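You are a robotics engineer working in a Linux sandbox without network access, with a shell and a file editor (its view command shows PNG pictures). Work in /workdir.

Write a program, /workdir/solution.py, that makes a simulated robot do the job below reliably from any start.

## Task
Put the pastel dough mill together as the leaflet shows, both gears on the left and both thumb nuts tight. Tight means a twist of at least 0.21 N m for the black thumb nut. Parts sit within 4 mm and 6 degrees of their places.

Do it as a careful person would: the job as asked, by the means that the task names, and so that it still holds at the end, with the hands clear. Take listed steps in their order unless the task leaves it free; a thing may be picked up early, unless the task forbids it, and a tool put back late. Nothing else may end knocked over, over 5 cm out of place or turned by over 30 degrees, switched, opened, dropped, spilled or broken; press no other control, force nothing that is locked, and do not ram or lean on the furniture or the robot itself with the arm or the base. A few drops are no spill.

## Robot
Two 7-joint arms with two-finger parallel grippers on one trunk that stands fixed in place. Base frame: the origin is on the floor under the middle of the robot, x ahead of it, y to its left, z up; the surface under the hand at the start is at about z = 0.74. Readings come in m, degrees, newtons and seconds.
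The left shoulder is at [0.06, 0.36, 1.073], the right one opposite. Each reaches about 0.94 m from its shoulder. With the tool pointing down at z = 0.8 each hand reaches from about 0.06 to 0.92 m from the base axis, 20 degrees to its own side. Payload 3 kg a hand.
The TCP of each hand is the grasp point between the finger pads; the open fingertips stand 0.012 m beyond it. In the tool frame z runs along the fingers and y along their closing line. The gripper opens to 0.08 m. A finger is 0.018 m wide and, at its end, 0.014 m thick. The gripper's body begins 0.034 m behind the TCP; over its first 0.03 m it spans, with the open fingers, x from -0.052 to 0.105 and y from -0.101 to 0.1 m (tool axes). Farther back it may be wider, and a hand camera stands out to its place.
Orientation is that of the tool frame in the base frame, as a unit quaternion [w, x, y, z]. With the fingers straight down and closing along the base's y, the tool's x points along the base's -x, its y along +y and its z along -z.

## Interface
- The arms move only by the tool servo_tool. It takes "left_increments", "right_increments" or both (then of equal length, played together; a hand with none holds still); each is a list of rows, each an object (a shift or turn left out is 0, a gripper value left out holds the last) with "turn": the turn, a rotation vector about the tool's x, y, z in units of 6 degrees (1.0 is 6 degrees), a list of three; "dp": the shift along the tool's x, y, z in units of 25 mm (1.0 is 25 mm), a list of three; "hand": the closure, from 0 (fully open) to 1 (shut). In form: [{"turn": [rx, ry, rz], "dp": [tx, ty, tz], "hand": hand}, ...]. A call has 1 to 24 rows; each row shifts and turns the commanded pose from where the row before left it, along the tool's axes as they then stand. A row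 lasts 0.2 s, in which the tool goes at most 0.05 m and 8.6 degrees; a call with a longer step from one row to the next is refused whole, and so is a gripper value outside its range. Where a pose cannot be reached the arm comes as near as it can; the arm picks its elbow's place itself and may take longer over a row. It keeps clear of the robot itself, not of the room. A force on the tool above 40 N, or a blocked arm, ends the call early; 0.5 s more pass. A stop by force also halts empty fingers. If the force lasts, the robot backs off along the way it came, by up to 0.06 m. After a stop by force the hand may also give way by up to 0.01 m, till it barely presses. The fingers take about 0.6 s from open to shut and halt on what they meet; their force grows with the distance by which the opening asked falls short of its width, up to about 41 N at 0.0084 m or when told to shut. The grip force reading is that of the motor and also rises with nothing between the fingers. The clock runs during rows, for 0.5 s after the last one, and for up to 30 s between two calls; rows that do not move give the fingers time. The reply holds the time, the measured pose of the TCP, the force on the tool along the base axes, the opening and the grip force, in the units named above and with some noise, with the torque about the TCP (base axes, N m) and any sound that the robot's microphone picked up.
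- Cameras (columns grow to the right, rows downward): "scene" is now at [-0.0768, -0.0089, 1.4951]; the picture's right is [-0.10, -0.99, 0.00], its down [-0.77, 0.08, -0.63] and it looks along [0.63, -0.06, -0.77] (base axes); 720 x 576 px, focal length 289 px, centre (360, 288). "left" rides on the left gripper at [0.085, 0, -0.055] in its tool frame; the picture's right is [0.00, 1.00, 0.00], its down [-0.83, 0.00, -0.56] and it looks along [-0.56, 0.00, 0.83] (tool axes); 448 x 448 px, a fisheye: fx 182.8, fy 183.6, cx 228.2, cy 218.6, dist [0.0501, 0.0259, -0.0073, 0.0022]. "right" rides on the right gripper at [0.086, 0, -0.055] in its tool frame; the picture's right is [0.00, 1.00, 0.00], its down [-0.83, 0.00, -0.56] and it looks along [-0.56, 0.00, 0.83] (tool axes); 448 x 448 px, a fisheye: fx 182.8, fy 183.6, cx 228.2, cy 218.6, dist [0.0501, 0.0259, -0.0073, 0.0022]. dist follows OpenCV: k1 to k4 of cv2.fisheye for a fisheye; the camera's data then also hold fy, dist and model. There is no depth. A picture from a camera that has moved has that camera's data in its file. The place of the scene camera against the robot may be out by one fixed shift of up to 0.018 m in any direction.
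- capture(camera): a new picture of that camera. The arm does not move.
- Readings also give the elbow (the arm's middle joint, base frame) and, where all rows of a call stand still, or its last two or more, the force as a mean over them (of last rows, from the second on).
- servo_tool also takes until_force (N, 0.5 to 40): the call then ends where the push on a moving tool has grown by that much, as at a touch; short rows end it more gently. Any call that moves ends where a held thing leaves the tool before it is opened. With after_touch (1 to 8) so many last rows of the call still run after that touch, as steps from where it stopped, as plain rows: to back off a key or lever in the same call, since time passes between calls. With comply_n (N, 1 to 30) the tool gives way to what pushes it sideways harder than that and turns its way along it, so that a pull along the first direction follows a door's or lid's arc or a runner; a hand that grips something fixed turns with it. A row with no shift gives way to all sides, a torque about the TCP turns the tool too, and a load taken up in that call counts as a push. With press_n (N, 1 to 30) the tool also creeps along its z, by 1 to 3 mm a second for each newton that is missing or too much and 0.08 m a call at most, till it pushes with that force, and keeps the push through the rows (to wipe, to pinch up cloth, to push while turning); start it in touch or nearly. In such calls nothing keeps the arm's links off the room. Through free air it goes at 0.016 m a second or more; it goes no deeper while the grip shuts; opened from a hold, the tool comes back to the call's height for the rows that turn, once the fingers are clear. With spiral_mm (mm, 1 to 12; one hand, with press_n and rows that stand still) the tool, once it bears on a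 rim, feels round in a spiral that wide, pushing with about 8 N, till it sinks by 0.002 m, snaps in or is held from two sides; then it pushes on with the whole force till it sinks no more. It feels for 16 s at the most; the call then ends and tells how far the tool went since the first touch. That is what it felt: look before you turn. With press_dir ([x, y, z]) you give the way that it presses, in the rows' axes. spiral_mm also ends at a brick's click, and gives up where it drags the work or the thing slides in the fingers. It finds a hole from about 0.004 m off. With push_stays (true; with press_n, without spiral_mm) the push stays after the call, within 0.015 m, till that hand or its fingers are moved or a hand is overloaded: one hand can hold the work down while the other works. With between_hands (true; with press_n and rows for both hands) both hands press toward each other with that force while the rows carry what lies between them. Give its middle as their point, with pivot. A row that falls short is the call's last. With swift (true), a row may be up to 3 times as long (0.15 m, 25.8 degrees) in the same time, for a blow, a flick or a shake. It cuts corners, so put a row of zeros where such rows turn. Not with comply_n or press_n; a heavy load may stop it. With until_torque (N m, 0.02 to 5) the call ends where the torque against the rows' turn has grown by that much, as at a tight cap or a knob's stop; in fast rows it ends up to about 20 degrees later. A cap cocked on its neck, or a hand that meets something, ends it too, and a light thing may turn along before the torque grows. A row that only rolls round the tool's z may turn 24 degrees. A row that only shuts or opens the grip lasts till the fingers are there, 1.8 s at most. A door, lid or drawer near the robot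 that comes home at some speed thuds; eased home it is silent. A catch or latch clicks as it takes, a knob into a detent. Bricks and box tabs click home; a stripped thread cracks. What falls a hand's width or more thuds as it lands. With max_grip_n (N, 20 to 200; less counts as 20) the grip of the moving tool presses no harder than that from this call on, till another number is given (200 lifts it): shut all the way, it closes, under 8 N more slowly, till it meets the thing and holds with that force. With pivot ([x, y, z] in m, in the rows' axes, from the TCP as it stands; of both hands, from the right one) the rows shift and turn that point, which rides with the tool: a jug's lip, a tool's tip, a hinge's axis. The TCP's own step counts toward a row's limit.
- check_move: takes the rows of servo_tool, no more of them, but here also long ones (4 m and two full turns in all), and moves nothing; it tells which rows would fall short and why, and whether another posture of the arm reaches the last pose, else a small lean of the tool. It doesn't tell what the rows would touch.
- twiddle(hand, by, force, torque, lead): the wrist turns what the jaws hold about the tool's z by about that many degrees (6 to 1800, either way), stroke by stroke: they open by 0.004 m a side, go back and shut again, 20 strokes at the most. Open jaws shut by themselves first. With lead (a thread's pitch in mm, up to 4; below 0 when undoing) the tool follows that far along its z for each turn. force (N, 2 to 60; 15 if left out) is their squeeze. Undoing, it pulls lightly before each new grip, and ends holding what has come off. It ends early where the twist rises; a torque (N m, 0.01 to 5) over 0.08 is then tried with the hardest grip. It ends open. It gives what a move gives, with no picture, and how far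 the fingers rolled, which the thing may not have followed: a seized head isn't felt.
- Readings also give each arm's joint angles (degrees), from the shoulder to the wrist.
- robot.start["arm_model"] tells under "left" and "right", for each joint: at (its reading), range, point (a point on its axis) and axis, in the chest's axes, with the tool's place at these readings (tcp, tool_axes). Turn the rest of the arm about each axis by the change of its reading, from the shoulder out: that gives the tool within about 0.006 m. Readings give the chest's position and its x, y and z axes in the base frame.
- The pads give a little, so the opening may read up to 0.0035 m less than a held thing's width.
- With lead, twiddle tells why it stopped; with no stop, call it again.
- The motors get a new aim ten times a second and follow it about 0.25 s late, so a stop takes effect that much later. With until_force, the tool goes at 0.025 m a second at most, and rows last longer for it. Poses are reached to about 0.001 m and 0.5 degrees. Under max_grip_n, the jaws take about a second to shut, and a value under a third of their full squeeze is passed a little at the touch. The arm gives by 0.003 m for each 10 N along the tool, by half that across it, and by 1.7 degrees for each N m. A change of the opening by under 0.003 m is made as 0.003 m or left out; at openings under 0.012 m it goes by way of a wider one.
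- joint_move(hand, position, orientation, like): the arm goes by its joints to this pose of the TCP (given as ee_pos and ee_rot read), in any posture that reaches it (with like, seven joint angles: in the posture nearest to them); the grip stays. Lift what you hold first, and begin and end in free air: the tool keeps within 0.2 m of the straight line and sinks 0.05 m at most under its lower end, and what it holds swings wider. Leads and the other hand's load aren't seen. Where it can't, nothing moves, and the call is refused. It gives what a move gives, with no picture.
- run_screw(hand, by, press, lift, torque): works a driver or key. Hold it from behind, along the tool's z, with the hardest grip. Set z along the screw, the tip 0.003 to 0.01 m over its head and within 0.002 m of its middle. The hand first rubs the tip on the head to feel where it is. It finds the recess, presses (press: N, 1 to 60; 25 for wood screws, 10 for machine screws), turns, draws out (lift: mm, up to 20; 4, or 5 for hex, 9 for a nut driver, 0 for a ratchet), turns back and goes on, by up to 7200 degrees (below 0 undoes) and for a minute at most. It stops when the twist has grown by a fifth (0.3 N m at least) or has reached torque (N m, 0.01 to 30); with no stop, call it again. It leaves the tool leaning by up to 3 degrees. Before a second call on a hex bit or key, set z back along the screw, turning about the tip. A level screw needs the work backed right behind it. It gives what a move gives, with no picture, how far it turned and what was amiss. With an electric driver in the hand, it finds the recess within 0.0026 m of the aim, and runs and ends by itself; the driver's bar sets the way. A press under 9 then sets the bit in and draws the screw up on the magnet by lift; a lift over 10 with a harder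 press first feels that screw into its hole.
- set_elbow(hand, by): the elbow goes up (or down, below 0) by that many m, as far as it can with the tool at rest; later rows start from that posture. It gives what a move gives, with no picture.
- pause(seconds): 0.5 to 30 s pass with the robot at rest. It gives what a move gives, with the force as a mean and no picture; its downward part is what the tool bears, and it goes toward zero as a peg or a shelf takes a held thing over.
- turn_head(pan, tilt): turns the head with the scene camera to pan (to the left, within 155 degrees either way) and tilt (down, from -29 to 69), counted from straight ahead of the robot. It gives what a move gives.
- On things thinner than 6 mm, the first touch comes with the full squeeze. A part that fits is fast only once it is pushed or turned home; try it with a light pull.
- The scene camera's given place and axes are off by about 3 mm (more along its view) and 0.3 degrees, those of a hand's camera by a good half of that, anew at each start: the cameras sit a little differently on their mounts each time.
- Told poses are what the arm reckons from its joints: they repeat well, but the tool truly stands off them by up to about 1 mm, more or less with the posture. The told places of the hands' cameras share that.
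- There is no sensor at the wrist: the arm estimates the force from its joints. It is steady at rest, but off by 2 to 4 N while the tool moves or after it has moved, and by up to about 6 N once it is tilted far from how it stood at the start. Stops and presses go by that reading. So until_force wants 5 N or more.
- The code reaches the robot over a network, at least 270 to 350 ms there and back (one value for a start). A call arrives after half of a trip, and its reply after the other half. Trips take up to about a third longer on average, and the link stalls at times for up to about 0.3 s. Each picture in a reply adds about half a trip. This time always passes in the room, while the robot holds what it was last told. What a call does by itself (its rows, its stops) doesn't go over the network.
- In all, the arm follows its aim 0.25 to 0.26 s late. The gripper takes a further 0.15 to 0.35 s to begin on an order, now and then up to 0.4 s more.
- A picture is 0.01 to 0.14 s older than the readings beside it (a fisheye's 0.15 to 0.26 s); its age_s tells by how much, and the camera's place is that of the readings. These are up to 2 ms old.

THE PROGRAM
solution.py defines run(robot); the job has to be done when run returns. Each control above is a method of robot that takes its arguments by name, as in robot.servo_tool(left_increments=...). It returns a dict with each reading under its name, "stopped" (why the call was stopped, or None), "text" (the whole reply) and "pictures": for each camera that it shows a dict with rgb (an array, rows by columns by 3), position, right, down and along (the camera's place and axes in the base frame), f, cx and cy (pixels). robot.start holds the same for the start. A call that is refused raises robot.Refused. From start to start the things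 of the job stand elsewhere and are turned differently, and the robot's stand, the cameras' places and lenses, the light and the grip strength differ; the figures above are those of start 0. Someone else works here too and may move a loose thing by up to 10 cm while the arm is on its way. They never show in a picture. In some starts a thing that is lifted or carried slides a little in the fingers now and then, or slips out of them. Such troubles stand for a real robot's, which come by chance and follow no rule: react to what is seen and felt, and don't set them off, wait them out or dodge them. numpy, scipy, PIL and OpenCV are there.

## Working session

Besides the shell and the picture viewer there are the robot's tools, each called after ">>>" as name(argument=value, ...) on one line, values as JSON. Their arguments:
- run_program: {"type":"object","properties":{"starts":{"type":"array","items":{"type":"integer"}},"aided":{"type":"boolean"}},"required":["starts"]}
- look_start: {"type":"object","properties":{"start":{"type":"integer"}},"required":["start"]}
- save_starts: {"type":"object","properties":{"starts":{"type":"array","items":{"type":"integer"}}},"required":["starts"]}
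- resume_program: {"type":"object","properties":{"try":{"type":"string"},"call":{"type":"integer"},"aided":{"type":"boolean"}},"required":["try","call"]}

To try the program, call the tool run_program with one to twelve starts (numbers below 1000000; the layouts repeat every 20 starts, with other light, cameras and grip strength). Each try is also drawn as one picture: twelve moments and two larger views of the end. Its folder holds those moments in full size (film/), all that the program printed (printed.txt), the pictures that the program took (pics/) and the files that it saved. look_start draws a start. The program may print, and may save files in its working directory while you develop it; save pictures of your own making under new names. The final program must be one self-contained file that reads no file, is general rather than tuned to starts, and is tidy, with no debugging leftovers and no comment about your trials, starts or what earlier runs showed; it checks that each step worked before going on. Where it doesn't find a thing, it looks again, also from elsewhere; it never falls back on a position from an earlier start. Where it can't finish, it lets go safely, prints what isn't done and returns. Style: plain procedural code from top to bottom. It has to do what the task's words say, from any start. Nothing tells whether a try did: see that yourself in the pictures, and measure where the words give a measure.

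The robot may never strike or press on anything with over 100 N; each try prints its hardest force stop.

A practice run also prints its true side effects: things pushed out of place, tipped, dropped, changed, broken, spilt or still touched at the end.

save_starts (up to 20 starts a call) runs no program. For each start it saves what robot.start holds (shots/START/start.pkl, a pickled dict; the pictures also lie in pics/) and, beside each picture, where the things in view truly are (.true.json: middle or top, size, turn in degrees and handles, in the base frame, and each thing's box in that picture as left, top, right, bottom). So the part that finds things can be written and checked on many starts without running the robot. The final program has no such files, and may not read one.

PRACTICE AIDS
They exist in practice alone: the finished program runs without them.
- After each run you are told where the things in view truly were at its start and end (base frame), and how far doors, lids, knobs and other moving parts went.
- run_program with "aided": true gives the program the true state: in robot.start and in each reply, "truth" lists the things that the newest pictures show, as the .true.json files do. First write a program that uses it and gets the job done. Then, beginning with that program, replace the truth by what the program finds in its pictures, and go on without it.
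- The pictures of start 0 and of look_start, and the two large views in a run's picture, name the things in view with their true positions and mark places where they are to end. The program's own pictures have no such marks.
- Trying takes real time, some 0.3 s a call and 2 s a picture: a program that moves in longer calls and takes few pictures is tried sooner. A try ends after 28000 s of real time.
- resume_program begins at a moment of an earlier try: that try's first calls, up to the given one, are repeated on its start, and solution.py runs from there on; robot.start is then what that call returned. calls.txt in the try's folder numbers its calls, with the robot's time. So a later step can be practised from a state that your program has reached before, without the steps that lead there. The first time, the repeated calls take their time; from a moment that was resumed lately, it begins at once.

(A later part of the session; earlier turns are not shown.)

```bash
cd /workdir; cat src/a_shapes.py src/b_pictures.py
```

```text
"""Puts the pastel dough mill together in the order of its leaflet.

Lengths are in mm and angles in degrees. Poses are 4 x 4 matrices in the robot's base frame, with z counted
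from the table top. Things are found by matching their shapes to the pictures of the two hand cameras.
"""
from functools import lru_cache
from itertools import product
from types import SimpleNamespace

import cv2
import numpy as np
from scipy.spatial.transform import Rotation

TABLE = np.array([0.0, 0.0, 740.0])
X, Y, Z = np.eye(3)
NUT_PITCH, FIRST_TURN, LAST_TURN = 1.25, 54, 45
TIGHT_TWIST, STOP_TWIST, NUT_GRIP = 0.21, 0.3, 30
S = SimpleNamespace()


# ---------------------------------------------------------------- poses

def shift(x=0.0, y=0.0, z=0.0):
    T = np.eye(4)
    T[:3, 3] = x, y, z
    return T


def turn(vector):
    """The turn about a vector by as many degrees as it is long."""
    T = np.eye(4)
    T[:3, :3] = cv2.Rodrigues(np.radians(np.array(vector, float)))[0]
    return T


def turn_of(T):
    return np.degrees(Rotation.from_matrix(T[:3, :3]).as_rotvec())


def inv(T):
    return np.linalg.inv(T)


def carry(T, points):
    return points @ T[:3, :3].T + T[:3, 3]


def norm(v):
    return np.linalg.norm(v, axis=-1)


def angle(a, b):
    return np.degrees(np.arccos(np.clip(a @ b / norm(a) / norm(b), -1, 1)))


DOWN = turn(180 * Y)


# ---------------------------------------------------------------- shapes

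GREEN, RED, GOLD, BLACK, PALE, WOOD, STEEL, BARE, HOLE, SPACE = range(10)
SIGNS = list(product((-1, 1), repeat=2))


def box(colour, xs, ys, zs):
    """A solid is (colour, the axis about which it is round, its low corner, its high corner)."""
    spans = np.array([sorted(s) if np.ndim(s) else (-s, s) for s in (xs, ys, zs)], float)
    return colour, None, spans[:, 0], spans[:, 1]


def rod(colour, axis, span, radius, centre=(0, 0)):
    spans = [(c - radius, c + radius) for c in centre]
    spans.insert(axis, span)
    return (colour, axis) + box(colour, *spans)[2:]


def block(colour, height, bridge):
    return ([box(colour, 6.5, 10.5, bridge)]
            + [box(colour, (6.5 * s, 12.5 * s), 10.5, (0, height)) for s in (-1, 1)]
            + [box(colour, (12.5 * s, 18 * s), (7.5 * t, 10.5 * t), (0, height)) for s, t in SIGNS])


def roller(end):
    return [rod(STEEL, 0, (-61, 61), 20), rod(STEEL, 0, (-90, end), 6), rod(BLACK, 0, (-99, -90), 20)]


SHAPES = {
    'frame': [box(GREEN, 62, 115, (0, 8)), box(GOLD, (-61, -57.5), 45, (8, 24))]
    + [box(GREEN, (13.5 * s, 31.5 * s), (68.5 * t, 81.5 * t), (8, 128)) for s, t in SIGNS]
    + [box(GREEN, 13.5, (68.5 * s, 81.5 * s), (8, 40)) for s in (-1, 1)]
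    + [rod(STEEL, 2, (128, 144.5), 3.7, (-22 * s, 75 * s)) for s in (-1, 1)]
    + [rod(STEEL, 2, (8, 9), 3.6, (51.3 * s, 104.7 * t)) for s, t in SIGNS],
    'leaflet': [box(PALE, 210, (0, 298), (-1, 0))]
    + [box(SPACE, 212, (13 * k, 298 - 29 * k), (-25 * k - 25, -25 * k - 1)) for k in range(7)],
    'roller rest': [box(WOOD, (69 * s, 81 * s), 62, (0, 34)) for s in (-1, 1)]
    + [box(WOOD, 69, (32 * s, 48 * s), (0, 8)) for s in (-1, 1)]
    + [box(WOOD, (69 * s, 81 * s), (y * t, (y + 9) * t), (34, 43)) for s, t in SIGNS for y in (24, 47)],
    'plate rest': [box(WOOD, (34 * s, 46 * s), 40, (0, 14)) for s in (-1, 1)] + [box(WOOD, 34, 12, (0, 4))],
    'flour pan': [box(PALE, 55, 28, (0, 1.5))]
    + [box(PALE, 55, (26.5 * s, 28 * s), (1.5, 22)) for s in (-1, 1)]
    + [box(PALE, (53.5 * s, 55 * s), 26.5, (1.5, 22)) for s in (-1, 1)],
    'bottom bearing': block(GOLD, 22, (0, 15.5)),
    'spacer block': block(PALE, 42, (6.5, 35.5)),
    'top bearing': block(RED, 22, (6.5, 22)) + [rod(RED, 2, (22, 43), 7)],
    'plain roller': roller(87),
    'hand wheel roller': roller(96) + [rod(RED, 0, (96, 103.5), 34.5), rod(SPACE, 0, (103.5, 134), 29)],
    'top plate': [box(GREEN, 92, 29, (0, 8))]
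    + [rod(HOLE, 2, (0, 8), 8.7, (75 * s, 0)) for s in (-1, 1)]
    + [rod(HOLE, 2, (0, 8), 4.5, (75 * s, 22 * s)) for s in (-1, 1)],
    'thumb nut': [rod(BLACK, 2, (0, 12), 10.5), rod(BLACK, 2, (12, 25), 15.4), rod(HOLE, 2, (0, 25), 4)],
}
ROLLERS = ('plain roller', 'hand wheel roller')
BLOCKS = ('bottom bearing', 'spacer block', 'top bearing')
PALM = [box(SPACE, 22, 101.5, (-70, -34)), box(SPACE, 32, 104, (-105, -70)), box(SPACE, (-52, -22), 16, (-80, -34))]
WRIST = [box(SPACE, (77, 108), 12, (-80, -60)), box(SPACE, (84, 103), 12, (-60, -50)),
         box(SPACE, (30, 77), 4, (-97, -71)), rod(SPACE, 2, (-130, -100), 46), rod(SPACE, 2, (-260, -130), 56)]
WRIST_JOINT = rod(SPACE, 1, (-60, 130), 52, (88, -207))


def fingers(opening):
    steps = ((0, 14, 12, -6), (0, 20, -6, -16), (4, 27, -16, -34))
    return [box(SPACE, 9, ((opening / 2 + a) * s, (opening / 2 + b) * s), (z0, z1))
            for a, b, z0, z1 in steps for s in (-1, 1)]


def seen_solids(kind):
    return [s for s in SHAPES[kind] if s[0] < HOLE]


def inside(solids, points):
    found = np.zeros(len(points), bool)
    for _, axis, lo, hi in solids:
        u = (2 * points - lo - hi) / (hi - lo)
        found |= (np.abs(u).max(1) < 1) & (axis is None or (u * u).sum(1) - u[:, axis] ** 2 < 1)
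    return found


def crossing(solid, start, way, slack=0.0):
    """At which multiples of way the lines from start enter and leave a solid."""
    _, axis, lo, hi = solid
    half = ((hi - lo) / 2 - slack).astype(way.dtype)
    start = (start - (lo + hi) / 2).astype(way.dtype)
    enter, leave = -np.inf, np.inf
    for k in range(3) if axis is None else (axis,):
        rate = 1 / (way[..., k] + 1e-9)
        middle, reach = -start[..., k] * rate, half[k] * np.abs(rate)
        enter, leave = np.maximum(enter, middle - reach), np.minimum(leave, middle + reach)
    if axis is not None:
        i, j = (axis + 1) % 3, (axis + 2) % 3
        square = way[..., i] ** 2 + way[..., j] ** 2 + 1e-12
        middle = -(start[..., i] * way[..., i] + start[..., j] * way[..., j]) / square
        gap = middle ** 2 - (start[..., i] ** 2 + start[..., j] ** 2 - half[i] ** 2) / square
        reach = np.sign(gap) * np.sqrt(np.abs(gap))
        enter, leave = np.maximum(enter, middle - reach), np.minimum(leave, middle + reach)
    return enter, leave


def skin(solid, step):
    """Points all over the surface of a solid."""
    _, axis, lo, hi = solid
    lines = [np.linspace(-1, 1, int(np.ceil(size / step)) + 1) for size in hi - lo]
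    u = np.vstack([np.stack(np.meshgrid(*[(-1, 1) if i == k else lines[i] for i in range(3)]), -1).reshape(-1, 3)
                   for k in range(3)])
    if axis is not None:
        across = np.arange(3) != axis
        u[:, across] /= np.maximum(norm(u[:, across]), 1)[:, None]
    return (lo + hi) / 2 + np.unique(u, axis=0) * (hi - lo) / 2


@lru_cache(None)
def cloud(kind, step):
    return np.vstack([skin(s, step * (3 if kind == 'leaflet' else 1)) for s in SHAPES[kind] if s[0] != HOLE])


@lru_cache(None)
def middle(kind):
    points = np.vstack([s[2:] for s in seen_solids(kind)])
    return (points.min(0) + points.max(0)) / 2


@lru_cache(None)
def extent(kind):
    return norm(np.ptp(np.vstack([s[2:] for s in seen_solids(kind)]), axis=0))


@lru_cache(None)
def creases(kind):
    """Points 1 mm apart along the sharp edges of a shape, each with the direction of its edge."""
    found = []
    for colour, axis, lo, hi in SHAPES[kind]:
        for k in () if colour == SPACE else range(3) if axis is None else (axis,):
            way, a, b = np.roll(np.eye(3), -k, 0)
            centre, half = (lo + hi) / 2, (hi - lo) / 2
            if axis is None:
                for s, t in SIGNS:
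                    points = centre + half * (s * a + t * b) + np.outer(np.arange(0.7 - half[k], half[k] - 0.5), way)
                    filled = sum(inside(seen_solids(kind), points + 0.15 * (i * a + j * b)) for i, j in SIGNS)
                    found += [np.r_[p, way] for p in points[filled % 2 == 1]]
            else:
                radius = half @ a
                for s, t in product((-1, 1), np.arange(0, 2 * np.pi, 1 / radius)):
                    out = np.cos(t) * a + np.sin(t) * b
                    point = centre + s * half * way + radius * out
                    if colour != HOLE or s > 0 or kind == 'thumb nut':
                        found.append(np.r_[point, np.cross(way, out)])
    return np.array(found)


def outline(kind, eye, stride):
    """The edge points of a shape that an eye sees, with their directions, in the shape's own frame."""
    found = [creases(kind)[::stride]]
    for _, axis, lo, hi in seen_solids(kind):
        if axis is not None:
            way, a, b = np.roll(np.eye(3), -axis, 0)
            centre, half = (lo + hi) / 2, (hi - lo) / 2
            u, v = (eye - centre) @ a, (eye - centre) @ b
            along = np.outer(np.arange(0.7 - half[axis], half[axis] - 0.5, stride), way)
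            for s in (-1, 1):
                t = np.arctan2(v, u) + s * np.arccos(min(1, half @ a / np.hypot(u, v)))
                points = centre + along + half @ a * (np.cos(t) * a + np.sin(t) * b)
                found.append(np.c_[points, np.tile(way, (len(points), 1))])
    found = np.vstack(found)
    clear = np.ones(len(found), bool)
    for solid in seen_solids(kind):
        enter, leave = crossing(solid, found[:, :3], eye - found[:, :3], 0.08)
        clear &= leave <= np.maximum(enter, 0)
    return found[clear, :3], found[clear, 3:]


# ---------------------------------------------------------------- pictures

FAR = 1e4


def grid(centre, reach, step, heights=(0,)):
    lines = [np.arange(c - r, c + r + 1e-6, step) for c, r in zip(centre, np.broadcast_to(reach, 2))]
    return np.stack(np.meshgrid(*lines, heights), -1).reshape(-1, 3).astype(float)


def bend(lens, theta):
    return theta * np.polyval(np.r_[lens['dist'][::-1], 1].astype(theta.dtype), theta * theta)


def pixel_rays(lens):
    rows, cols = np.indices(lens['rgb'].shape[:2])
    x, y = (cols - lens['cx']) / lens['f'], (rows - lens['cy']) / lens['fy']
    radius = np.hypot(x, y) + 1e-9
    thetas = np.linspace(0, 1.6, 800)
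    theta = np.interp(radius, bend(lens, thetas), thetas)
    return np.dstack([np.sin(theta) * x / radius, np.sin(theta) * y / radius, np.cos(theta)]).astype(np.float32)


def camera(view):
    return view['tool'] @ S.mount[view['hand']]


def project(view, points):
    """The pixels of points and their distances from the camera."""
    lens = view['lens']
    q = carry(inv(camera(view)).astype(points.dtype), points)
    radius = np.hypot(q[..., 0], q[..., 1]) + 1e-6
    scale = bend(lens, np.minimum(np.arctan2(radius, q[..., 2]), 1.6)) / radius
    pixels = np.stack([lens['f'] * scale * q[..., 0] + lens['cx'], lens['fy'] * scale * q[..., 1] + lens['cy']], -1)
    return pixels, np.hypot(radius, q[..., 2])


def lookup(image, pixels):
    cols = np.clip(pixels[..., 0] + 0.5, 0, image.shape[1] - 1).astype(np.int32)
    rows = np.clip(pixels[..., 1] + 0.5, 0, image.shape[0] - 1).astype(np.int32)
    return image[rows, cols]


def render(view, solids, T):
    """For each pixel the distance to the solids at pose T, and their colour there."""
    depth = np.full(view['rays'].shape[:2], FAR, np.float32)
    colours = np.full(depth.shape, -1, np.int8)
    eye = inv(T) @ camera(view)
    lattice = np.array(list(product(np.linspace(0, 1, 4), repeat=3)))
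    for solid in solids:
        pixels = project(view, carry(T, solid[2] + lattice * (solid[3] - solid[2])))[0]
        pad = 2 + 0.05 * np.ptp(pixels, axis=0)
        (x0, y0), (x1, y1) = np.maximum([pixels.min(0) - pad, pixels.max(0) + pad], 0).astype(int)
        window = np.s_[y0:y1, x0:x1]
        enter, leave = crossing(solid, eye[:3, 3], view['rays'][window] @ eye[:3, :3].T.astype(np.float32))
        hit = (enter < leave) & (enter > 0) & (enter < depth[window])
        depth[window][hit], colours[window][hit] = enter[hit], solid[0]
    return depth, colours


def grow(image, pixels):
    return cv2.dilate(image, cv2.getStructuringElement(cv2.MORPH_ELLIPSE, (2 * pixels + 1,) * 2))


def band(value, *corners):
    """Rises from 0 to 1 between the first two corners, and falls again between the last two."""
    return np.interp(value, corners, (0, 1, 1, 0)).astype(np.float32)


def colour_maps(view):
    """How much each pixel looks like each colour, judged against the table top as this camera sees it."""
    tone = np.log(cv2.GaussianBlur(view['rgb'], (0, 0), 0.5) + 6)
    if view['hand'] not in S.table_tone:
        pixels, distance = project(view, grid((550, 0), (170, 520), 10))
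        S.table_tone[view['hand']] = np.median(lookup(tone, pixels)[distance < lookup(view['free'], pixels)], axis=0)
    tone -= S.table_tone[view['hand']]
    tone = np.dstack([tone.mean(2), tone[..., 0] - tone[..., 1], tone[..., 1] - tone[..., 2]])
    near_table = (tone[..., 0] > -0.6) & (np.abs(tone[..., 1]) < 0.06) & (np.abs(tone[..., 2]) < 0.065)
    sums = np.dstack([tone, np.ones_like(tone[..., 0])]) * (near_table & (view['free'] == FAR))[..., None]
    sums = cv2.resize(cv2.GaussianBlur(sums[::4, ::4], (0, 0), 6), tone.shape[1::-1])
    light, red, yellow = np.moveaxis(tone - sums[..., :3] / (sums[..., 3:] + 0.03), -1, 0)
    grey = band(red, -0.22, -0.12, 0.08, 0.18)
    bare = band(red, -0.08, -0.04, 0.04, 0.08) * band(yellow, -0.06, -0.03, 0.05, 0.1)
    bare *= band(light, -0.7, -0.4, 0.2, 0.4)
    return np.dstack([
        band(red, -9, -8, -0.26, -0.12),
        band(red, 0.3, 0.48, 8, 9),
        band(yellow, 0.25, 0.4, 8, 9) * band(red, -0.15, 0, 0.4, 0.55),
        band(light, -9, -8, -0.6, -0.3) * grey * band(yellow + 0.15 * light, -9, -8, -0.13, -0.07),
        band(yellow, -9, -8, -0.06, -0.02) * grey * band(light, -1.0, -0.6, 8, 9),
        band(red, 0.05, 0.12, 0.3, 0.42) * band(yellow, 0.03, 0.1, 0.36, 0.5),
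        1 - bare,
        bare])


def told_pose(picture):
    T = shift(*(np.array(picture['position']) * 1000 - TABLE))
    T[:3, :3] = Rotation.from_matrix(np.c_[picture['right'], picture['down'], picture['along']]).as_matrix()
    return T


def make_view(hand, picture, tool, opening):
    """A picture with the pose of its hand, with how far each pixel sees past that hand, and with its colours."""
    if hand not in S.rays:
        S.rays[hand] = pixel_rays(picture)
    rgb = cv2.GaussianBlur(picture['rgb'].astype(np.float32), (0, 0), 0.5)
    view = dict(hand=hand, lens=picture, tool=tool, rays=S.rays[hand], rgb=rgb)
    depth = render(view, PALM + fingers(opening), tool)[0]
    depth[view['rays'][..., 2] < 0.43] = depth[[0, -1]] = depth[:, [0, -1]] = 0
    view['free'] = -grow(-depth, 3)
    view['colours'] = colour_maps(view)
    return view


def among(views, things):
    """Copies of the views in which these things hide what is behind them and account for their own colours."""
    views = [dict(view, free=view['free'].copy(), colours=view['colours'].copy()) for view in views]
    for view, thing in product(views, things):
        depth, colours = render(view, seen_solids(thing.kind), thing.pose)
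        view['free'] = np.minimum(view['free'], -grow(-depth, 1))
        for colour in np.unique(colours[depth < FAR]):
            view['colours'][grow((colours == colour).astype(np.uint8), 2) > 0, colour] = np.nan
        depth = np.minimum(depth, render(view, [s for s in SHAPES[thing.kind] if s[0] == SPACE], thing.pose)[0])
        rows, cols = np.nonzero(grow((depth < FAR).astype(np.uint8), 2))
        shiny = (PALE, BLACK) * (thing.kind in ('flour pan',) + ROLLERS)
        taken = range(BARE) if thing.kind == 'leaflet' else (STEEL,) + shiny
        view['colours'][rows[:, None], cols[:, None], taken] = np.nan
    return views


def agreement(views, points, colours):
    """How well the views show these colours at these points; where they hardly show a point, a third."""
    total = weight = 0
    for view in views:
        pixels, distance = project(view, points.astype(np.float32))
        cols, rows = np.moveaxis(np.clip(pixels + 0.5, 0, len(view['free']) - 1).astype(np.int32), -1, 0)
        value = view['colours'][rows, cols, colours]
        share = ((distance < view['free'][rows, cols] + 3) & (value >= 0)) / distance ** 2
        total, weight = total + share * np.nan_to_num(value), weight + share
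    return (total + 1e-6 / 3) / (weight + 1e-6)


def find_table(views):
    """The outline of the table top."""
    spots = grid((600, 0), (500, 800), 5)
    bare = agreement(views, spots, BARE).reshape(321, 201) > 0.65
    bare = cv2.morphologyEx(bare.astype(np.uint8), cv2.MORPH_OPEN, np.ones((5, 5)))
    _, patches, sizes, _ = cv2.connectedComponentsWithStats(bare)
    large = (patches > 0) & (sizes[patches, cv2.CC_STAT_AREA] > 1500)
    return cv2.approxPolyDP(cv2.convexHull(spots[large.ravel(), :2].astype(np.float32)), 4, True)[:, 0]


def on_table(points, margin=0.0):
    sides = np.roll(S.table, -1, 0) - S.table
    inward = sides[:, ::-1] * (-1, 1) / norm(sides)[:, None]
    return (points[..., :2] @ inward.T - (S.table * inward).sum(1)).min(-1) > margin


def blank_surroundings(view):
    """Takes the colours of floor and walls out of a view."""
    eye = camera(view)
    ways = view['rays'] @ eye[:3, :3].T
    off = ~on_table(eye[:3, 3] + ways * (eye[2, 3] / np.maximum(-ways[..., 2:], 1e-3)), 3)
    return dict(view, colours=np.where(off[..., None], np.nan, view['colours']))
```

```bash
cd /workdir; cat src/c_matching.py src/e_moving.py
```

```text
# ---------------------------------------------------------------- matching shapes to pictures

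LOOSE = (20, 20, 20, 20, 20, 20)
LEVEL = (20, 20, 0.5, 0.02, 0.02, 20)
FLAT = (20, 20, 0.05, 0.02, 0.02, 20)


def edge_points(view, kind, T):
    """The edge points of a shape in a view: places, pixels, normals, and pixels per mm along the normals."""
    eye = camera(view)[:3, 3]
    stride = max(1.5 * norm(eye - carry(T, middle(kind))) / view['lens']['f'], len(creases(kind)) / 1500, 1)
    points, ways = outline(kind, carry(inv(T), eye), round(stride))
    points, ways = carry(T, points), ways @ T[:3, :3].T
    pixels, distance = project(view, points)
    seen = distance < lookup(view['free'], pixels) + 1
    points, ways, pixels = points[seen], ways[seen], pixels[seen]
    slopes = (project(view, points[:, None] + 0.1 * np.eye(3))[0] - pixels[:, None]) * 10
    along = np.einsum('nk,nkd->nd', ways, slopes)
    normals = along[:, ::-1] * (-1, 1) / (norm(along)[:, None] + 1e-9)
    return points, pixels, normals, np.einsum('nkd,nd->nk', slopes, normals)


def edge_profiles(view, pixels, normals, reach):
    """Steps along the normals, and at each step how steep an edge of the picture lies there and just where."""
    steps = np.arange(-reach - 0.75, reach + 0.76, 0.25)
    profile = np.zeros((len(pixels), len(steps), 3), np.float32)
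    for aside in (-0.7, 0.7) if len(pixels) else ():
        at = (pixels + aside * normals[:, ::-1] * (-1, 1))[:, None] + steps[:, None] * normals[:, None]
        profile += cv2.remap(view['rgb'], at.astype(np.float32), None, cv2.INTER_CUBIC) / 2
    slope = norm(profile[:, 4:] - profile[:, :-4])
    before, here, after = slope[:, :-2], slope[:, 1:-1], slope[:, 2:]
    between = np.clip(0.5 * (before - after) / np.minimum(before + after - 2 * here, -1e-6), -1, 1)
    return here * ((here >= before) & (here > after)), steps[3:-3] + 0.25 * between


def clarity(slope):
    return np.clip((slope - 2.5) / 7, 0, 1)


def nearest_edges(view, pixels, normals, reach):
    """How far along each normal the picture has an edge, and how clear that edge is, from 0 to 1."""
    slopes, offsets = edge_profiles(view, pixels, normals, reach)
    best = np.arange(len(pixels)), (np.sqrt(slopes) * np.exp(-0.5 * (offsets / (0.6 * reach)) ** 2)).argmax(1)
    return offsets[best], clarity(slopes[best])


def pixel_rates(points, slopes, about):
    """How far edge points move in the picture for each mm along and each degree about the axes of a pose."""
    return np.c_[slopes @ about[:3, :3], np.radians(np.cross(points - about[:3, 3], slopes) @ about[:3, :3])]


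def nudged(T, step, about):
    return about @ shift(*step[:3]) @ turn(step[3:6]) @ inv(about) @ T


def spun(T, centre, yaw):
    return nudged(T, yaw * np.eye(6)[5], shift(*centre))


def sweep(kind, T, views, spans, about=None):
    """Tries all small moves within spans, along and about the axes of about. Takes the one that meets most edges."""
    about = shift(*carry(T, middle(kind))) if about is None else about
    moves = np.array(list(product(*[np.linspace(-span, span, 15) if span else [0] for span in spans])), np.float32)
    merit = -norm(moves / (np.array(spans) + 1e-9))
    for view in views:
        points, pixels, normals, slopes = (a[::1 + len(a) // 300] for a in edge_points(view, kind, T))
        if len(points) > 10:
            offsets = moves @ pixel_rates(points, slopes, about).T.astype(np.float32)
            reach = min(np.ceil(np.abs(offsets).max()) + 2, 30)
            edges = np.sqrt(np.clip(edge_profiles(view, pixels, normals, reach)[0] - 2.5, 0, 25) / 25)
            edges = cv2.filter2D(edges, -1, np.exp(-np.linspace(-2, 2, 17) ** 2 * 150 / (50 + reach ** 2))[None])
            columns = np.clip((offsets + reach) * 4 + 0.5, 0, edges.shape[1] - 1).astype(np.int32)
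            merit = merit + np.minimum(edges, 1)[np.arange(len(points)), columns].sum(1)
    return nudged(T, moves[merit.argmax()].astype(float), about)


def fit(kind, T, views, spread, reaches=(3, 2, 1.5, 1.5), about=None, mounts=False):
    """Moves a shape till its edges lie on those in the views. spread tells how far it may shift along and turn
    about the axes of the pose about. With mounts, the cameras' seats on the hands are corrected too."""
    about = shift(*carry(T, middle(kind))) if about is None else about
    firmness = 1 / np.r_[spread, [2, 2, 2, 0.3, 0.3, 0.3] * 2] ** 2
    moved = np.zeros(18)
    for reach in reaches:
        matrix, pull = np.diag(firmness), -firmness * moved
        for view in views:
            points, pixels, normals, slopes = edge_points(view, kind, T)
            offset, clear = nearest_edges(view, pixels, normals, reach)
            seat = -pixel_rates(points, slopes, camera(view)) * mounts
            left = view['hand'] == 'left'
            rates = np.c_[pixel_rates(points, slopes, about), seat * left, seat * (not left)]
            weighted = rates.T * clear / (1 + (offset / (0.3 * reach)) ** 2)
            matrix, pull = matrix + weighted @ rates, pull + weighted @ offset
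        step = np.linalg.solve(matrix, pull)
        moved += step
        T = nudged(T, step, about)
        for hand, k in (('left', 6), ('right', 12)) if mounts else ():
            S.mount[hand] = S.mount[hand] @ shift(*step[k:k + 3]) @ turn(step[k + 3:k + 6])
    return T


def grades(kind, T, views):
    """How well a shape at T matches the views, each from 0 to 1: its colours, its edges, the edges seen on it."""
    sums = np.zeros((4, 2))
    for view in views:
        depth, colours = render(view, seen_solids(kind), T)
        x, y, w, h = cv2.boundingRect((depth < view['free']).astype(np.uint8))
        if w < 2 or h < 2:
            continue
        corner = np.maximum((x - 5, y - 5), 0)
        window = np.s_[corner[1]:y + h + 5, corner[0]:x + w + 5]
        depth, colours, free, maps = depth[window], colours[window], view['free'][window], view['colours'][window]
        for colour in np.unique(colours[depth < free]):
            mask = ((depth < free) & (colours == colour)).astype(np.uint8)
            rim = (grow(mask, 4) > grow(mask, 1)) & (depth == FAR) & (free > grow(depth * mask, 4))
            for k, values in enumerate((maps[..., colour][mask > 0], maps[..., colour][rim])):
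                sums[k] += np.array([np.nansum(values), np.sum(values >= 0)]) * (0.1 if colour == STEEL else 1)
        _, pixels, normals, _ = edge_points(view, kind, T)
        offset, clear = nearest_edges(view, pixels, normals, 1.5)
        sums[2] += np.sum(clear * np.exp(-(offset / 0.8) ** 2)), len(pixels)
        drawn = np.zeros(depth.shape, np.uint8)
        drawn[tuple(lookup(np.dstack(np.indices(depth.shape)), pixels - corner).T)] = 1
        slope = np.hypot(*[norm(cv2.Sobel(view['rgb'][window], -1, i, 1 - i)) / 8 for i in (0, 1)])
        slope = np.clip(slope - 2.5, 0, 12) * grow((depth < free).astype(np.uint8), 1)
        sums[3] += np.sum(slope * cv2.dilate(drawn, np.ones((3, 3)))), np.sum(slope)
    on, around, edges, explained = sums[:, 0] / (sums[:, 1] + (20, 5, 10, 200))
    return np.array([on - around, edges, explained])


def grade(kind, T, views):
    return grades(kind, T, views) @ (0.4, 0.45, 0.15)


@lru_cache(None)
def marks(kind):
    """Some points just under the surface of a shape for each of its colours, the most telling colour first."""
    if kind == 'leaflet':
        foot = np.r_[np.linspace(-204, 204, 16), [-204, 204] * 4][:, None] * X
        return {PALE: foot + 5 * Y, BARE: np.r_[foot[:16] + (0, -10, 8), foot[16:] * 1.09]}
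    found = {}
    for colour, axis, lo, hi in sorted(seen_solids(kind), key=lambda solid: solid[0]):
        inset = np.minimum((hi - lo) * 0.3, 2)
        found.setdefault(colour, []).append(skin((colour, axis, lo + inset, hi - inset), 3))
    chosen = {}
    for colour, groups in found.items():
        points = np.vstack(groups)
        gaps, chosen[colour] = norm(points - points.mean(0)), []
        for _ in range(48 // len(found)):
            chosen[colour].append(points[gaps.argmax()])
            gaps = np.minimum(gaps, norm(points - chosen[colour][-1]))
    return {colour: np.array(points) for colour, points in chosen.items()}


def resting(kind, T):
    """The pose T moved up or down till the shape stands on the table."""
    return shift(z=-carry(T, cloud(kind, 4.0))[:, 2].min()) @ T


@lru_cache(None)
def ways_to_lie(kind, fallen):
    """The poses in which a thing can lie, apart from its yaw and its place on the table."""
    on_end, on_side, on_head = turn(90 * Y), turn(90 * X), turn(180 * Y)
    turns = {'bottom bearing': [on_end, on_side, on_head],
             'spacer block': [on_end, on_side],
             'top bearing': [on_end, on_side, turn(125 * Y), turn(100 * X), on_head],
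             'thumb nut': [on_side, turn(68 * X), on_head],
             'flour pan': [on_end, on_side, on_head]}.get(kind, []) * fallen
    if kind == 'leaflet':
        return [shift(z=5) @ turn(61 * X)]
    return [resting(kind, T) for T in [turn(-4.3 * (kind == 'hand wheel roller') * Y)] + turns]


def ways_to_be_propped(kind, fallen):
    """The poses in which a long part can lie on its rest, or with one end or one side on something."""
    if kind not in ROLLERS + ('top plate',):
        return []
    tilts = [7 * Y, 14 * X] if kind == 'top plate' else [7 * Y, -11 * Y, 16 * Y, -20 * Y]
    return [shift(z=14 if kind == 'top plate' else 40)] + [resting(kind, turn(tilt)) for tilt in tilts * fallen]


def colour_merit(kind, views, poses):
    """For an array of poses, how well the colours in the views agree with a shape there."""
    groups = marks(kind)
    points = np.vstack(list(groups.values()))
    placed = points @ np.swapaxes(poses[..., :3, :3], -1, -2) + poses[..., None, :3, 3]
    seen = agreement(views, placed, np.repeat(list(groups), len(points) // len(groups)))
    return seen.reshape(seen.shape[:-1] + (len(groups), -1)).mean(-1).prod(-1)


def climb(kind, views, T, size):
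    """Slides and turns a shape to where its colours agree best."""
    for step in (12, 8, 6, 4, 4, 3, 2, 2, 1, 1)[3 * (size < 100):]:
        centre = shift(*carry(T, middle(kind)))
        turned = [centre @ turn(yaw * step * 60 / size * Z) @ inv(centre) @ T for yaw in (0, -1, 1, -2, 2)]
        poses = np.array([shift(x * step, y * step) @ A for x, y, A in product((0, -1, 1), (0, -1, 1), turned)])
        T = poses[colour_merit(kind, views, poses).argmax()]
    return T


def guesses(kind, views, spots, fallen, count):
    """The likeliest poses of a thing by its colours alone. spots are places on which it may lie."""
    colour, anchor = next((c, (p.min(0) + p.max(0)) / 2) for c, p in marks(kind).items())
    size = extent(kind)
    yaws = {'frame': np.arange(-24, 25, 4), 'leaflet': np.arange(-130, -49, 5)}
    yaws = yaws.get(kind, np.arange(0, 360, 6 if size > 100 else 20))
    found = []
    for lying in ways_to_lie(kind, fallen) + ways_to_be_propped(kind, fallen):
        lying = shift(*-carry(lying, anchor)[:2]) @ lying
        likely = agreement(views, spots + carry(lying, anchor), colour)
        if kind == 'leaflet':
            likely *= agreement(views, spots - 20 * X, BARE) > 0.5
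        places = spots[likely > max(0.35, 0.5 * likely.max())]
        if not len(places):
            continue
        places = places[np.random.default_rng(0).permutation(len(places))[:1000 if kind == 'frame' else 250]]
        poses = np.array([shift(*place) for place in places])[:, None] @ [turn(yaw * Z) @ lying for yaw in yaws]
        poses, kept = poses.reshape(-1, 4, 4), []
        for T in poses[np.argsort(-colour_merit(kind, views, poses))[:200]]:
            if len(kept) < count and all(apart(kind, T, other) > 0.15 * size for other in kept):
                kept.append(T)
        found += [climb(kind, views, T, size) for T in kept]
    merits = [colour_merit(kind, views, T) for T in found]
    return [T for T, merit in zip(found, merits) if merit > 0.7 * max(merits)]


def alike(kind):
    """The turns of a shape that leave it as it was."""
    if kind == 'thumb nut':
        return [turn(yaw * Z) for yaw in range(0, 360, 15)]
    if kind in ('frame', 'leaflet') + ROLLERS:
        return [np.eye(4)]
    turns = [np.eye(4), turn(180 * Z)]
    return turns + [T @ shift(z=42) @ turn(180 * X) for T in turns if kind == 'spacer block']


def apart(kind, A, B):
    """How far the points of a shape at pose A lie from their like at pose B."""
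    points = np.vstack(list(marks(kind).values()))
    if kind in ROLLERS:
        points = points * X
    return min(norm(carry(A @ T, points) - carry(B, points)).max() for T in alike(kind))


def settle(kind, T, views):
    """Fits a shape that lies on something level, from up to some mm off."""
    T = sweep(kind, T, views, (9, 9, 0, 0, 0, min(20, 1200 / extent(kind))))
    return fit(kind, T, views, FLAT)


def best_match(kind, poses, views):
    """The grade and the pose of the best fit that starts from one of these poses."""
    if not poses:
        return 0, None
    T = max([settle(kind, T, views) for T in poses], key=lambda T: grade(kind, T, views))
    if kind == 'frame':
        return grade(kind, T, views), T
    level = fit(kind, T, views, LEVEL, (1.5, 1.5))
    tipped = fit(kind, T, views, LOOSE, (4, 3, 2, 2, 1.5, 1.5))
    if grade(kind, tipped, views) > grade(kind, level, views) + (0 if kind in ROLLERS else 0.05):
        level = tipped
    return grade(kind, level, views), level


# ---------------------------------------------------------------- moving the arms

SIDE = {'left': 1, 'right': -1}
OTHER = {'left': 'right', 'right': 'left'}
MAP_CORNER, MAP_CELL, MAP_SIZE = np.array([0.0, -900.0]), 1.5, (800, 1200)
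MOST_STRAIN, UTMOST_STRAIN = 5, 8


class Setback(Exception):
    """A step did not go as planned."""


def tool(hand):
    T = shift(*(np.array(S.read[hand + '_ee_pos']) * 1000 - TABLE))
    T[:3, :3] = Rotation.from_quat(np.roll(S.read[hand + '_ee_rot'], -1)).as_matrix()
    return T


def opening(hand):
    return S.read[hand + '_width'] * 1000


def call(name, **arguments):
    """Calls one of the robot's controls, keeps its readings and notices when the held part is gone."""
    try:
        reply = getattr(S.robot, name)(**arguments)
    except S.robot.Refused as refusal:
        raise Setback('a call was refused: %s' % refusal)
    S.read.update(reply)
    part = S.held
    if part and ('left the tool' in (reply.get('stopped') or '') or opening(part.hand) < part.width - 5):
        part.pose, S.held, S.mishap = tool(part.hand) @ part.grip, None, True
        S.missing.append(part)
        raise Setback('the %s slipped out of the fingers' % part.kind)
    return reply


def look(hand):
    return make_view(hand, call('capture', camera=hand)['pictures'][hand], tool(hand), opening(hand))


def set_opening(hand, width, **options):
    """Opens or shuts the fingers. Tells whether that went without a stop."""
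    S.shut[hand] = width == 0
    rows = [{'hand': float(np.clip(1 - width / 80, 0, 1))}]
    return not call('servo_tool', **{hand + '_increments': rows}, **options)['stopped']


def rows_through(poses):
    steps = [inv(A) @ B for A, B in zip(poses, poses[1:])]
    return [{'dp': (T[:3, 3] / 25).tolist(), 'turn': (turn_of(T) / 6).tolist()} for T in steps]


def line(A, B, stride, swing):
    """Poses from A to B, at most stride mm and swing degrees apart."""
    way, spin = B[:3, 3] - A[:3, 3], turn_of(inv(A) @ B)
    count = max(1, int(np.ceil(max(norm(way) / stride, norm(spin) / swing))))
    return [shift(*way * k / count) @ A @ turn(spin * k / count) for k in range(1, count + 1)]


def follow(hand, poses, **options):
    """Takes the hand through the poses. Tells whether it got to the last one."""
    poses = [tool(hand)] + poses
    for k in range(0, len(poses) - 1, 24):
        stopped = call('servo_tool', **{hand + '_increments': rows_through(poses[k:k + 25])}, **options)['stopped']
        miss = inv(poses[k:k + 25][-1]) @ tool(hand)
        if stopped or norm(miss[:3, 3]) > 10 or norm(turn_of(miss)) > 3:
            return False
    return True


def ease(hand, goal, stride=5.0):
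    """Moves straight and slowly, and stops at a touch. Tells whether the hand got there."""
    return follow(hand, line(tool(hand), goal, stride, 2), until_force=9)


def map_cells(points):
    cells = np.clip((points[..., :2] - MAP_CORNER) / MAP_CELL, 0, np.array(MAP_SIZE) - 1).astype(np.int32)
    return cells[..., 0], cells[..., 1]


def height_map(things, margin):
    """The height of the highest thing within margin of each place on the table."""
    heights = np.zeros(MAP_SIZE, np.float32)
    for thing in things:
        points = carry(thing.pose, cloud(thing.kind, 2.0))
        np.maximum.at(heights, map_cells(points), points[:, 2] + 12 * (thing.kind == 'leaflet'))
    return grow(heights, max(1, round(margin / MAP_CELL)))


def headroom(heights, points):
    return (points[:, 2] - heights[map_cells(points)]).min()


@lru_cache(None)
def hand_points(width):
    return np.vstack([skin(solid, 4) for solid in fingers(width)] + [skin(solid, 6) for solid in PALM + WRIST[:3]]
                     + [skin(solid, 12) for solid in WRIST[3:]])


@lru_cache(None)
def joint_points(play):
    return np.vstack([carry(turn(swivel * Z), skin(WRIST_JOINT, 13)) for swivel in range(-play, play + 1, 30)])


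def arm_points(hand, T, width):
    """Points all over the hand at pose T and on the wrist joint behind it. That joint stands toward the elbow,
    with some play, as the arm picks the elbow's place itself."""
    wrist = carry(T, -207 * Z)
    back = np.r_[0.55 * ((60, 360 * SIDE[hand]) - wrist[:2]), 500 - wrist[2]] @ T[:3, :3]
    joint = T @ turn(np.degrees(np.arctan2(back[1], back[0])) * Z)
    return np.vstack([carry(T, hand_points(round(width))), carry(joint, joint_points(30 if T[2, 2] < -0.88 else 60))])


def polar(hand, T):
    """A tool pose as distance and bearing from the shoulder, roll from the middle of its range, height and lean."""
    x, y = T[:2, 3] - (60, 360 * SIDE[hand])
    bearing = np.degrees(np.arctan2(y, x))
    axis = np.array([T[1, 2], -T[0, 2], 0])
    lean = axis / (norm(axis) + 1e-12) * angle(-Z, T[:3, 2])
    level = turn(-lean) @ T
    roll = np.degrees(np.arctan2(-level[1, 0], -level[0, 0])) - bearing + 45 * SIDE[hand]
    return np.r_[np.hypot(x, y), bearing, (roll + 180) % 360 - 180, T[2, 3], lean[:2]]


def from_polar(hand, radius, bearing, roll, z, lean_x=0.0, lean_y=0.0):
    x, y = radius * np.cos(np.radians(bearing)), radius * np.sin(np.radians(bearing))
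    yaw = bearing + roll - 45 * SIDE[hand]
    return shift(60 + x, 360 * SIDE[hand] + y, z) @ turn((lean_x, lean_y, 0)) @ turn(yaw * Z) @ DOWN


def strain(hand, T):
    """How awkward a tool pose is for an arm: too far out, too close in, too far across the body, too near the end
    of the wrist's roll, or like one on the way to which the arm was held up."""
    radius, bearing, roll = polar(hand, T @ shift(z=-207))[:3]
    excess = np.array([radius - 690, 400 - radius, -bearing * SIDE[hand] - 55, abs(roll) - 120]) / (40, 45, 10, 16)
    barred = any(arm == hand and norm(B[:2, 3] - T[:2, 3]) < 90 and np.trace(B[:3, :3].T @ T[:3, :3]) > 2.5
                 for arm, B in S.barred)
    return np.sum(np.maximum(excess, 0) ** 2) + UTMOST_STRAIN * barred


def arc(hand, A, B, stride, swing):
    """Poses from A to B that swing round the shoulder and keep the wrist within its range."""
    a, b = polar(hand, A), polar(hand, B)
    d = b - a
    length = norm(np.r_[d[0], np.radians(d[1]) * max(a[0], b[0]), d[3]])
    count = max(1, int(np.ceil(max(length / stride, np.hypot(d[1] + d[2], norm(d[4:])) / swing))))
    return [from_polar(hand, *(a + d * k / count)) for k in range(1, count + 1)]


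def paced(poses, stride, swing):
    """Rows along a finely divided path, which speed up and slow down gently and let the arm come to rest."""
    fine = [poses[0]] + [T for A, B in zip(poses, poses[1:]) for T in line(A, B, 1.5, 0.5)]
    work = np.cumsum([0] + [max(norm(B[:3, 3] - A[:3, 3]) / stride, norm(turn_of(inv(A) @ B)) / swing)
                            for A, B in zip(fine, fine[1:])])
    pace = np.ones(int(np.ceil(work[-1])) + 1)
    pace[[0, -1]] = 0.5
    marks = np.searchsorted(work, np.cumsum(pace) / pace.sum() * work[-1] - 1e-9)
    return [fine[min(k, len(fine) - 1)] for k in marks] + [fine[-1]] * 3


def travel(hand, goal):
    """Takes the hand over everything on the way, to a pose or to a safe height above it. A load goes so high that
    the fingers would pass over it if it fell."""
    load = S.held if S.held and S.held.hand == hand else None
    heights = np.maximum(height_map(S.things, 14), 0 if load else 70)
    path = [tool(hand)] + arc(hand, tool(hand), goal, 10, 5)
    need = []
    for T in path:
        points = arm_points(hand, T, opening(hand))
        if load:
            fall = shift(z=-24 if load.kind in ROLLERS else -12)
            points = np.vstack([points, carry(fall @ T @ load.grip, cloud(load.kind, 4.0))])
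        need.append(max(T[2, 3] + 16 - headroom(heights, points), 0 if load else T[2, 3]))
    order = np.arange(len(need))
    need = np.minimum(np.maximum.accumulate(need), np.maximum.accumulate(need[::-1])[::-1])
    need[0] = max(need[0], path[0][2, 3])
    need = (need - 14 * np.maximum(np.abs(order - order[:, None]) - 1, 0)).max(1)
    route = [path[0]] + [shift(z=z - T[2, 3]) @ T for z, T in zip(need, path)]
    if not follow(hand, paced(route, *((22, 6) if load else (38, 7.8)))):
        S.barred.append((hand, goal))
        raise Setback('the %s arm was held up on its way' % hand)


def within_reach(hand, poses):
    """Whether the arm can go through these poses in turn."""
    poses = [tool(hand)] + poses
    path = poses[:1] + [T for A, B in zip(poses, poses[1:]) for T in arc(hand, A, B, 250, 70)]
    try:
        return 'every row is in reach' in S.robot.check_move(**{hand + '_increments': rows_through(path)})['text']
    except S.robot.Refused:
        return False


def park(hand):
    goal = shift(400, 620 * SIDE[hand], 350) @ DOWN
    if norm(tool(hand)[:3, 3] - goal[:3, 3]) > 30:
        travel(hand, goal)


def look_from(hand, T):
    park(OTHER[hand])
    travel(hand, T)
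    return look(hand)
```

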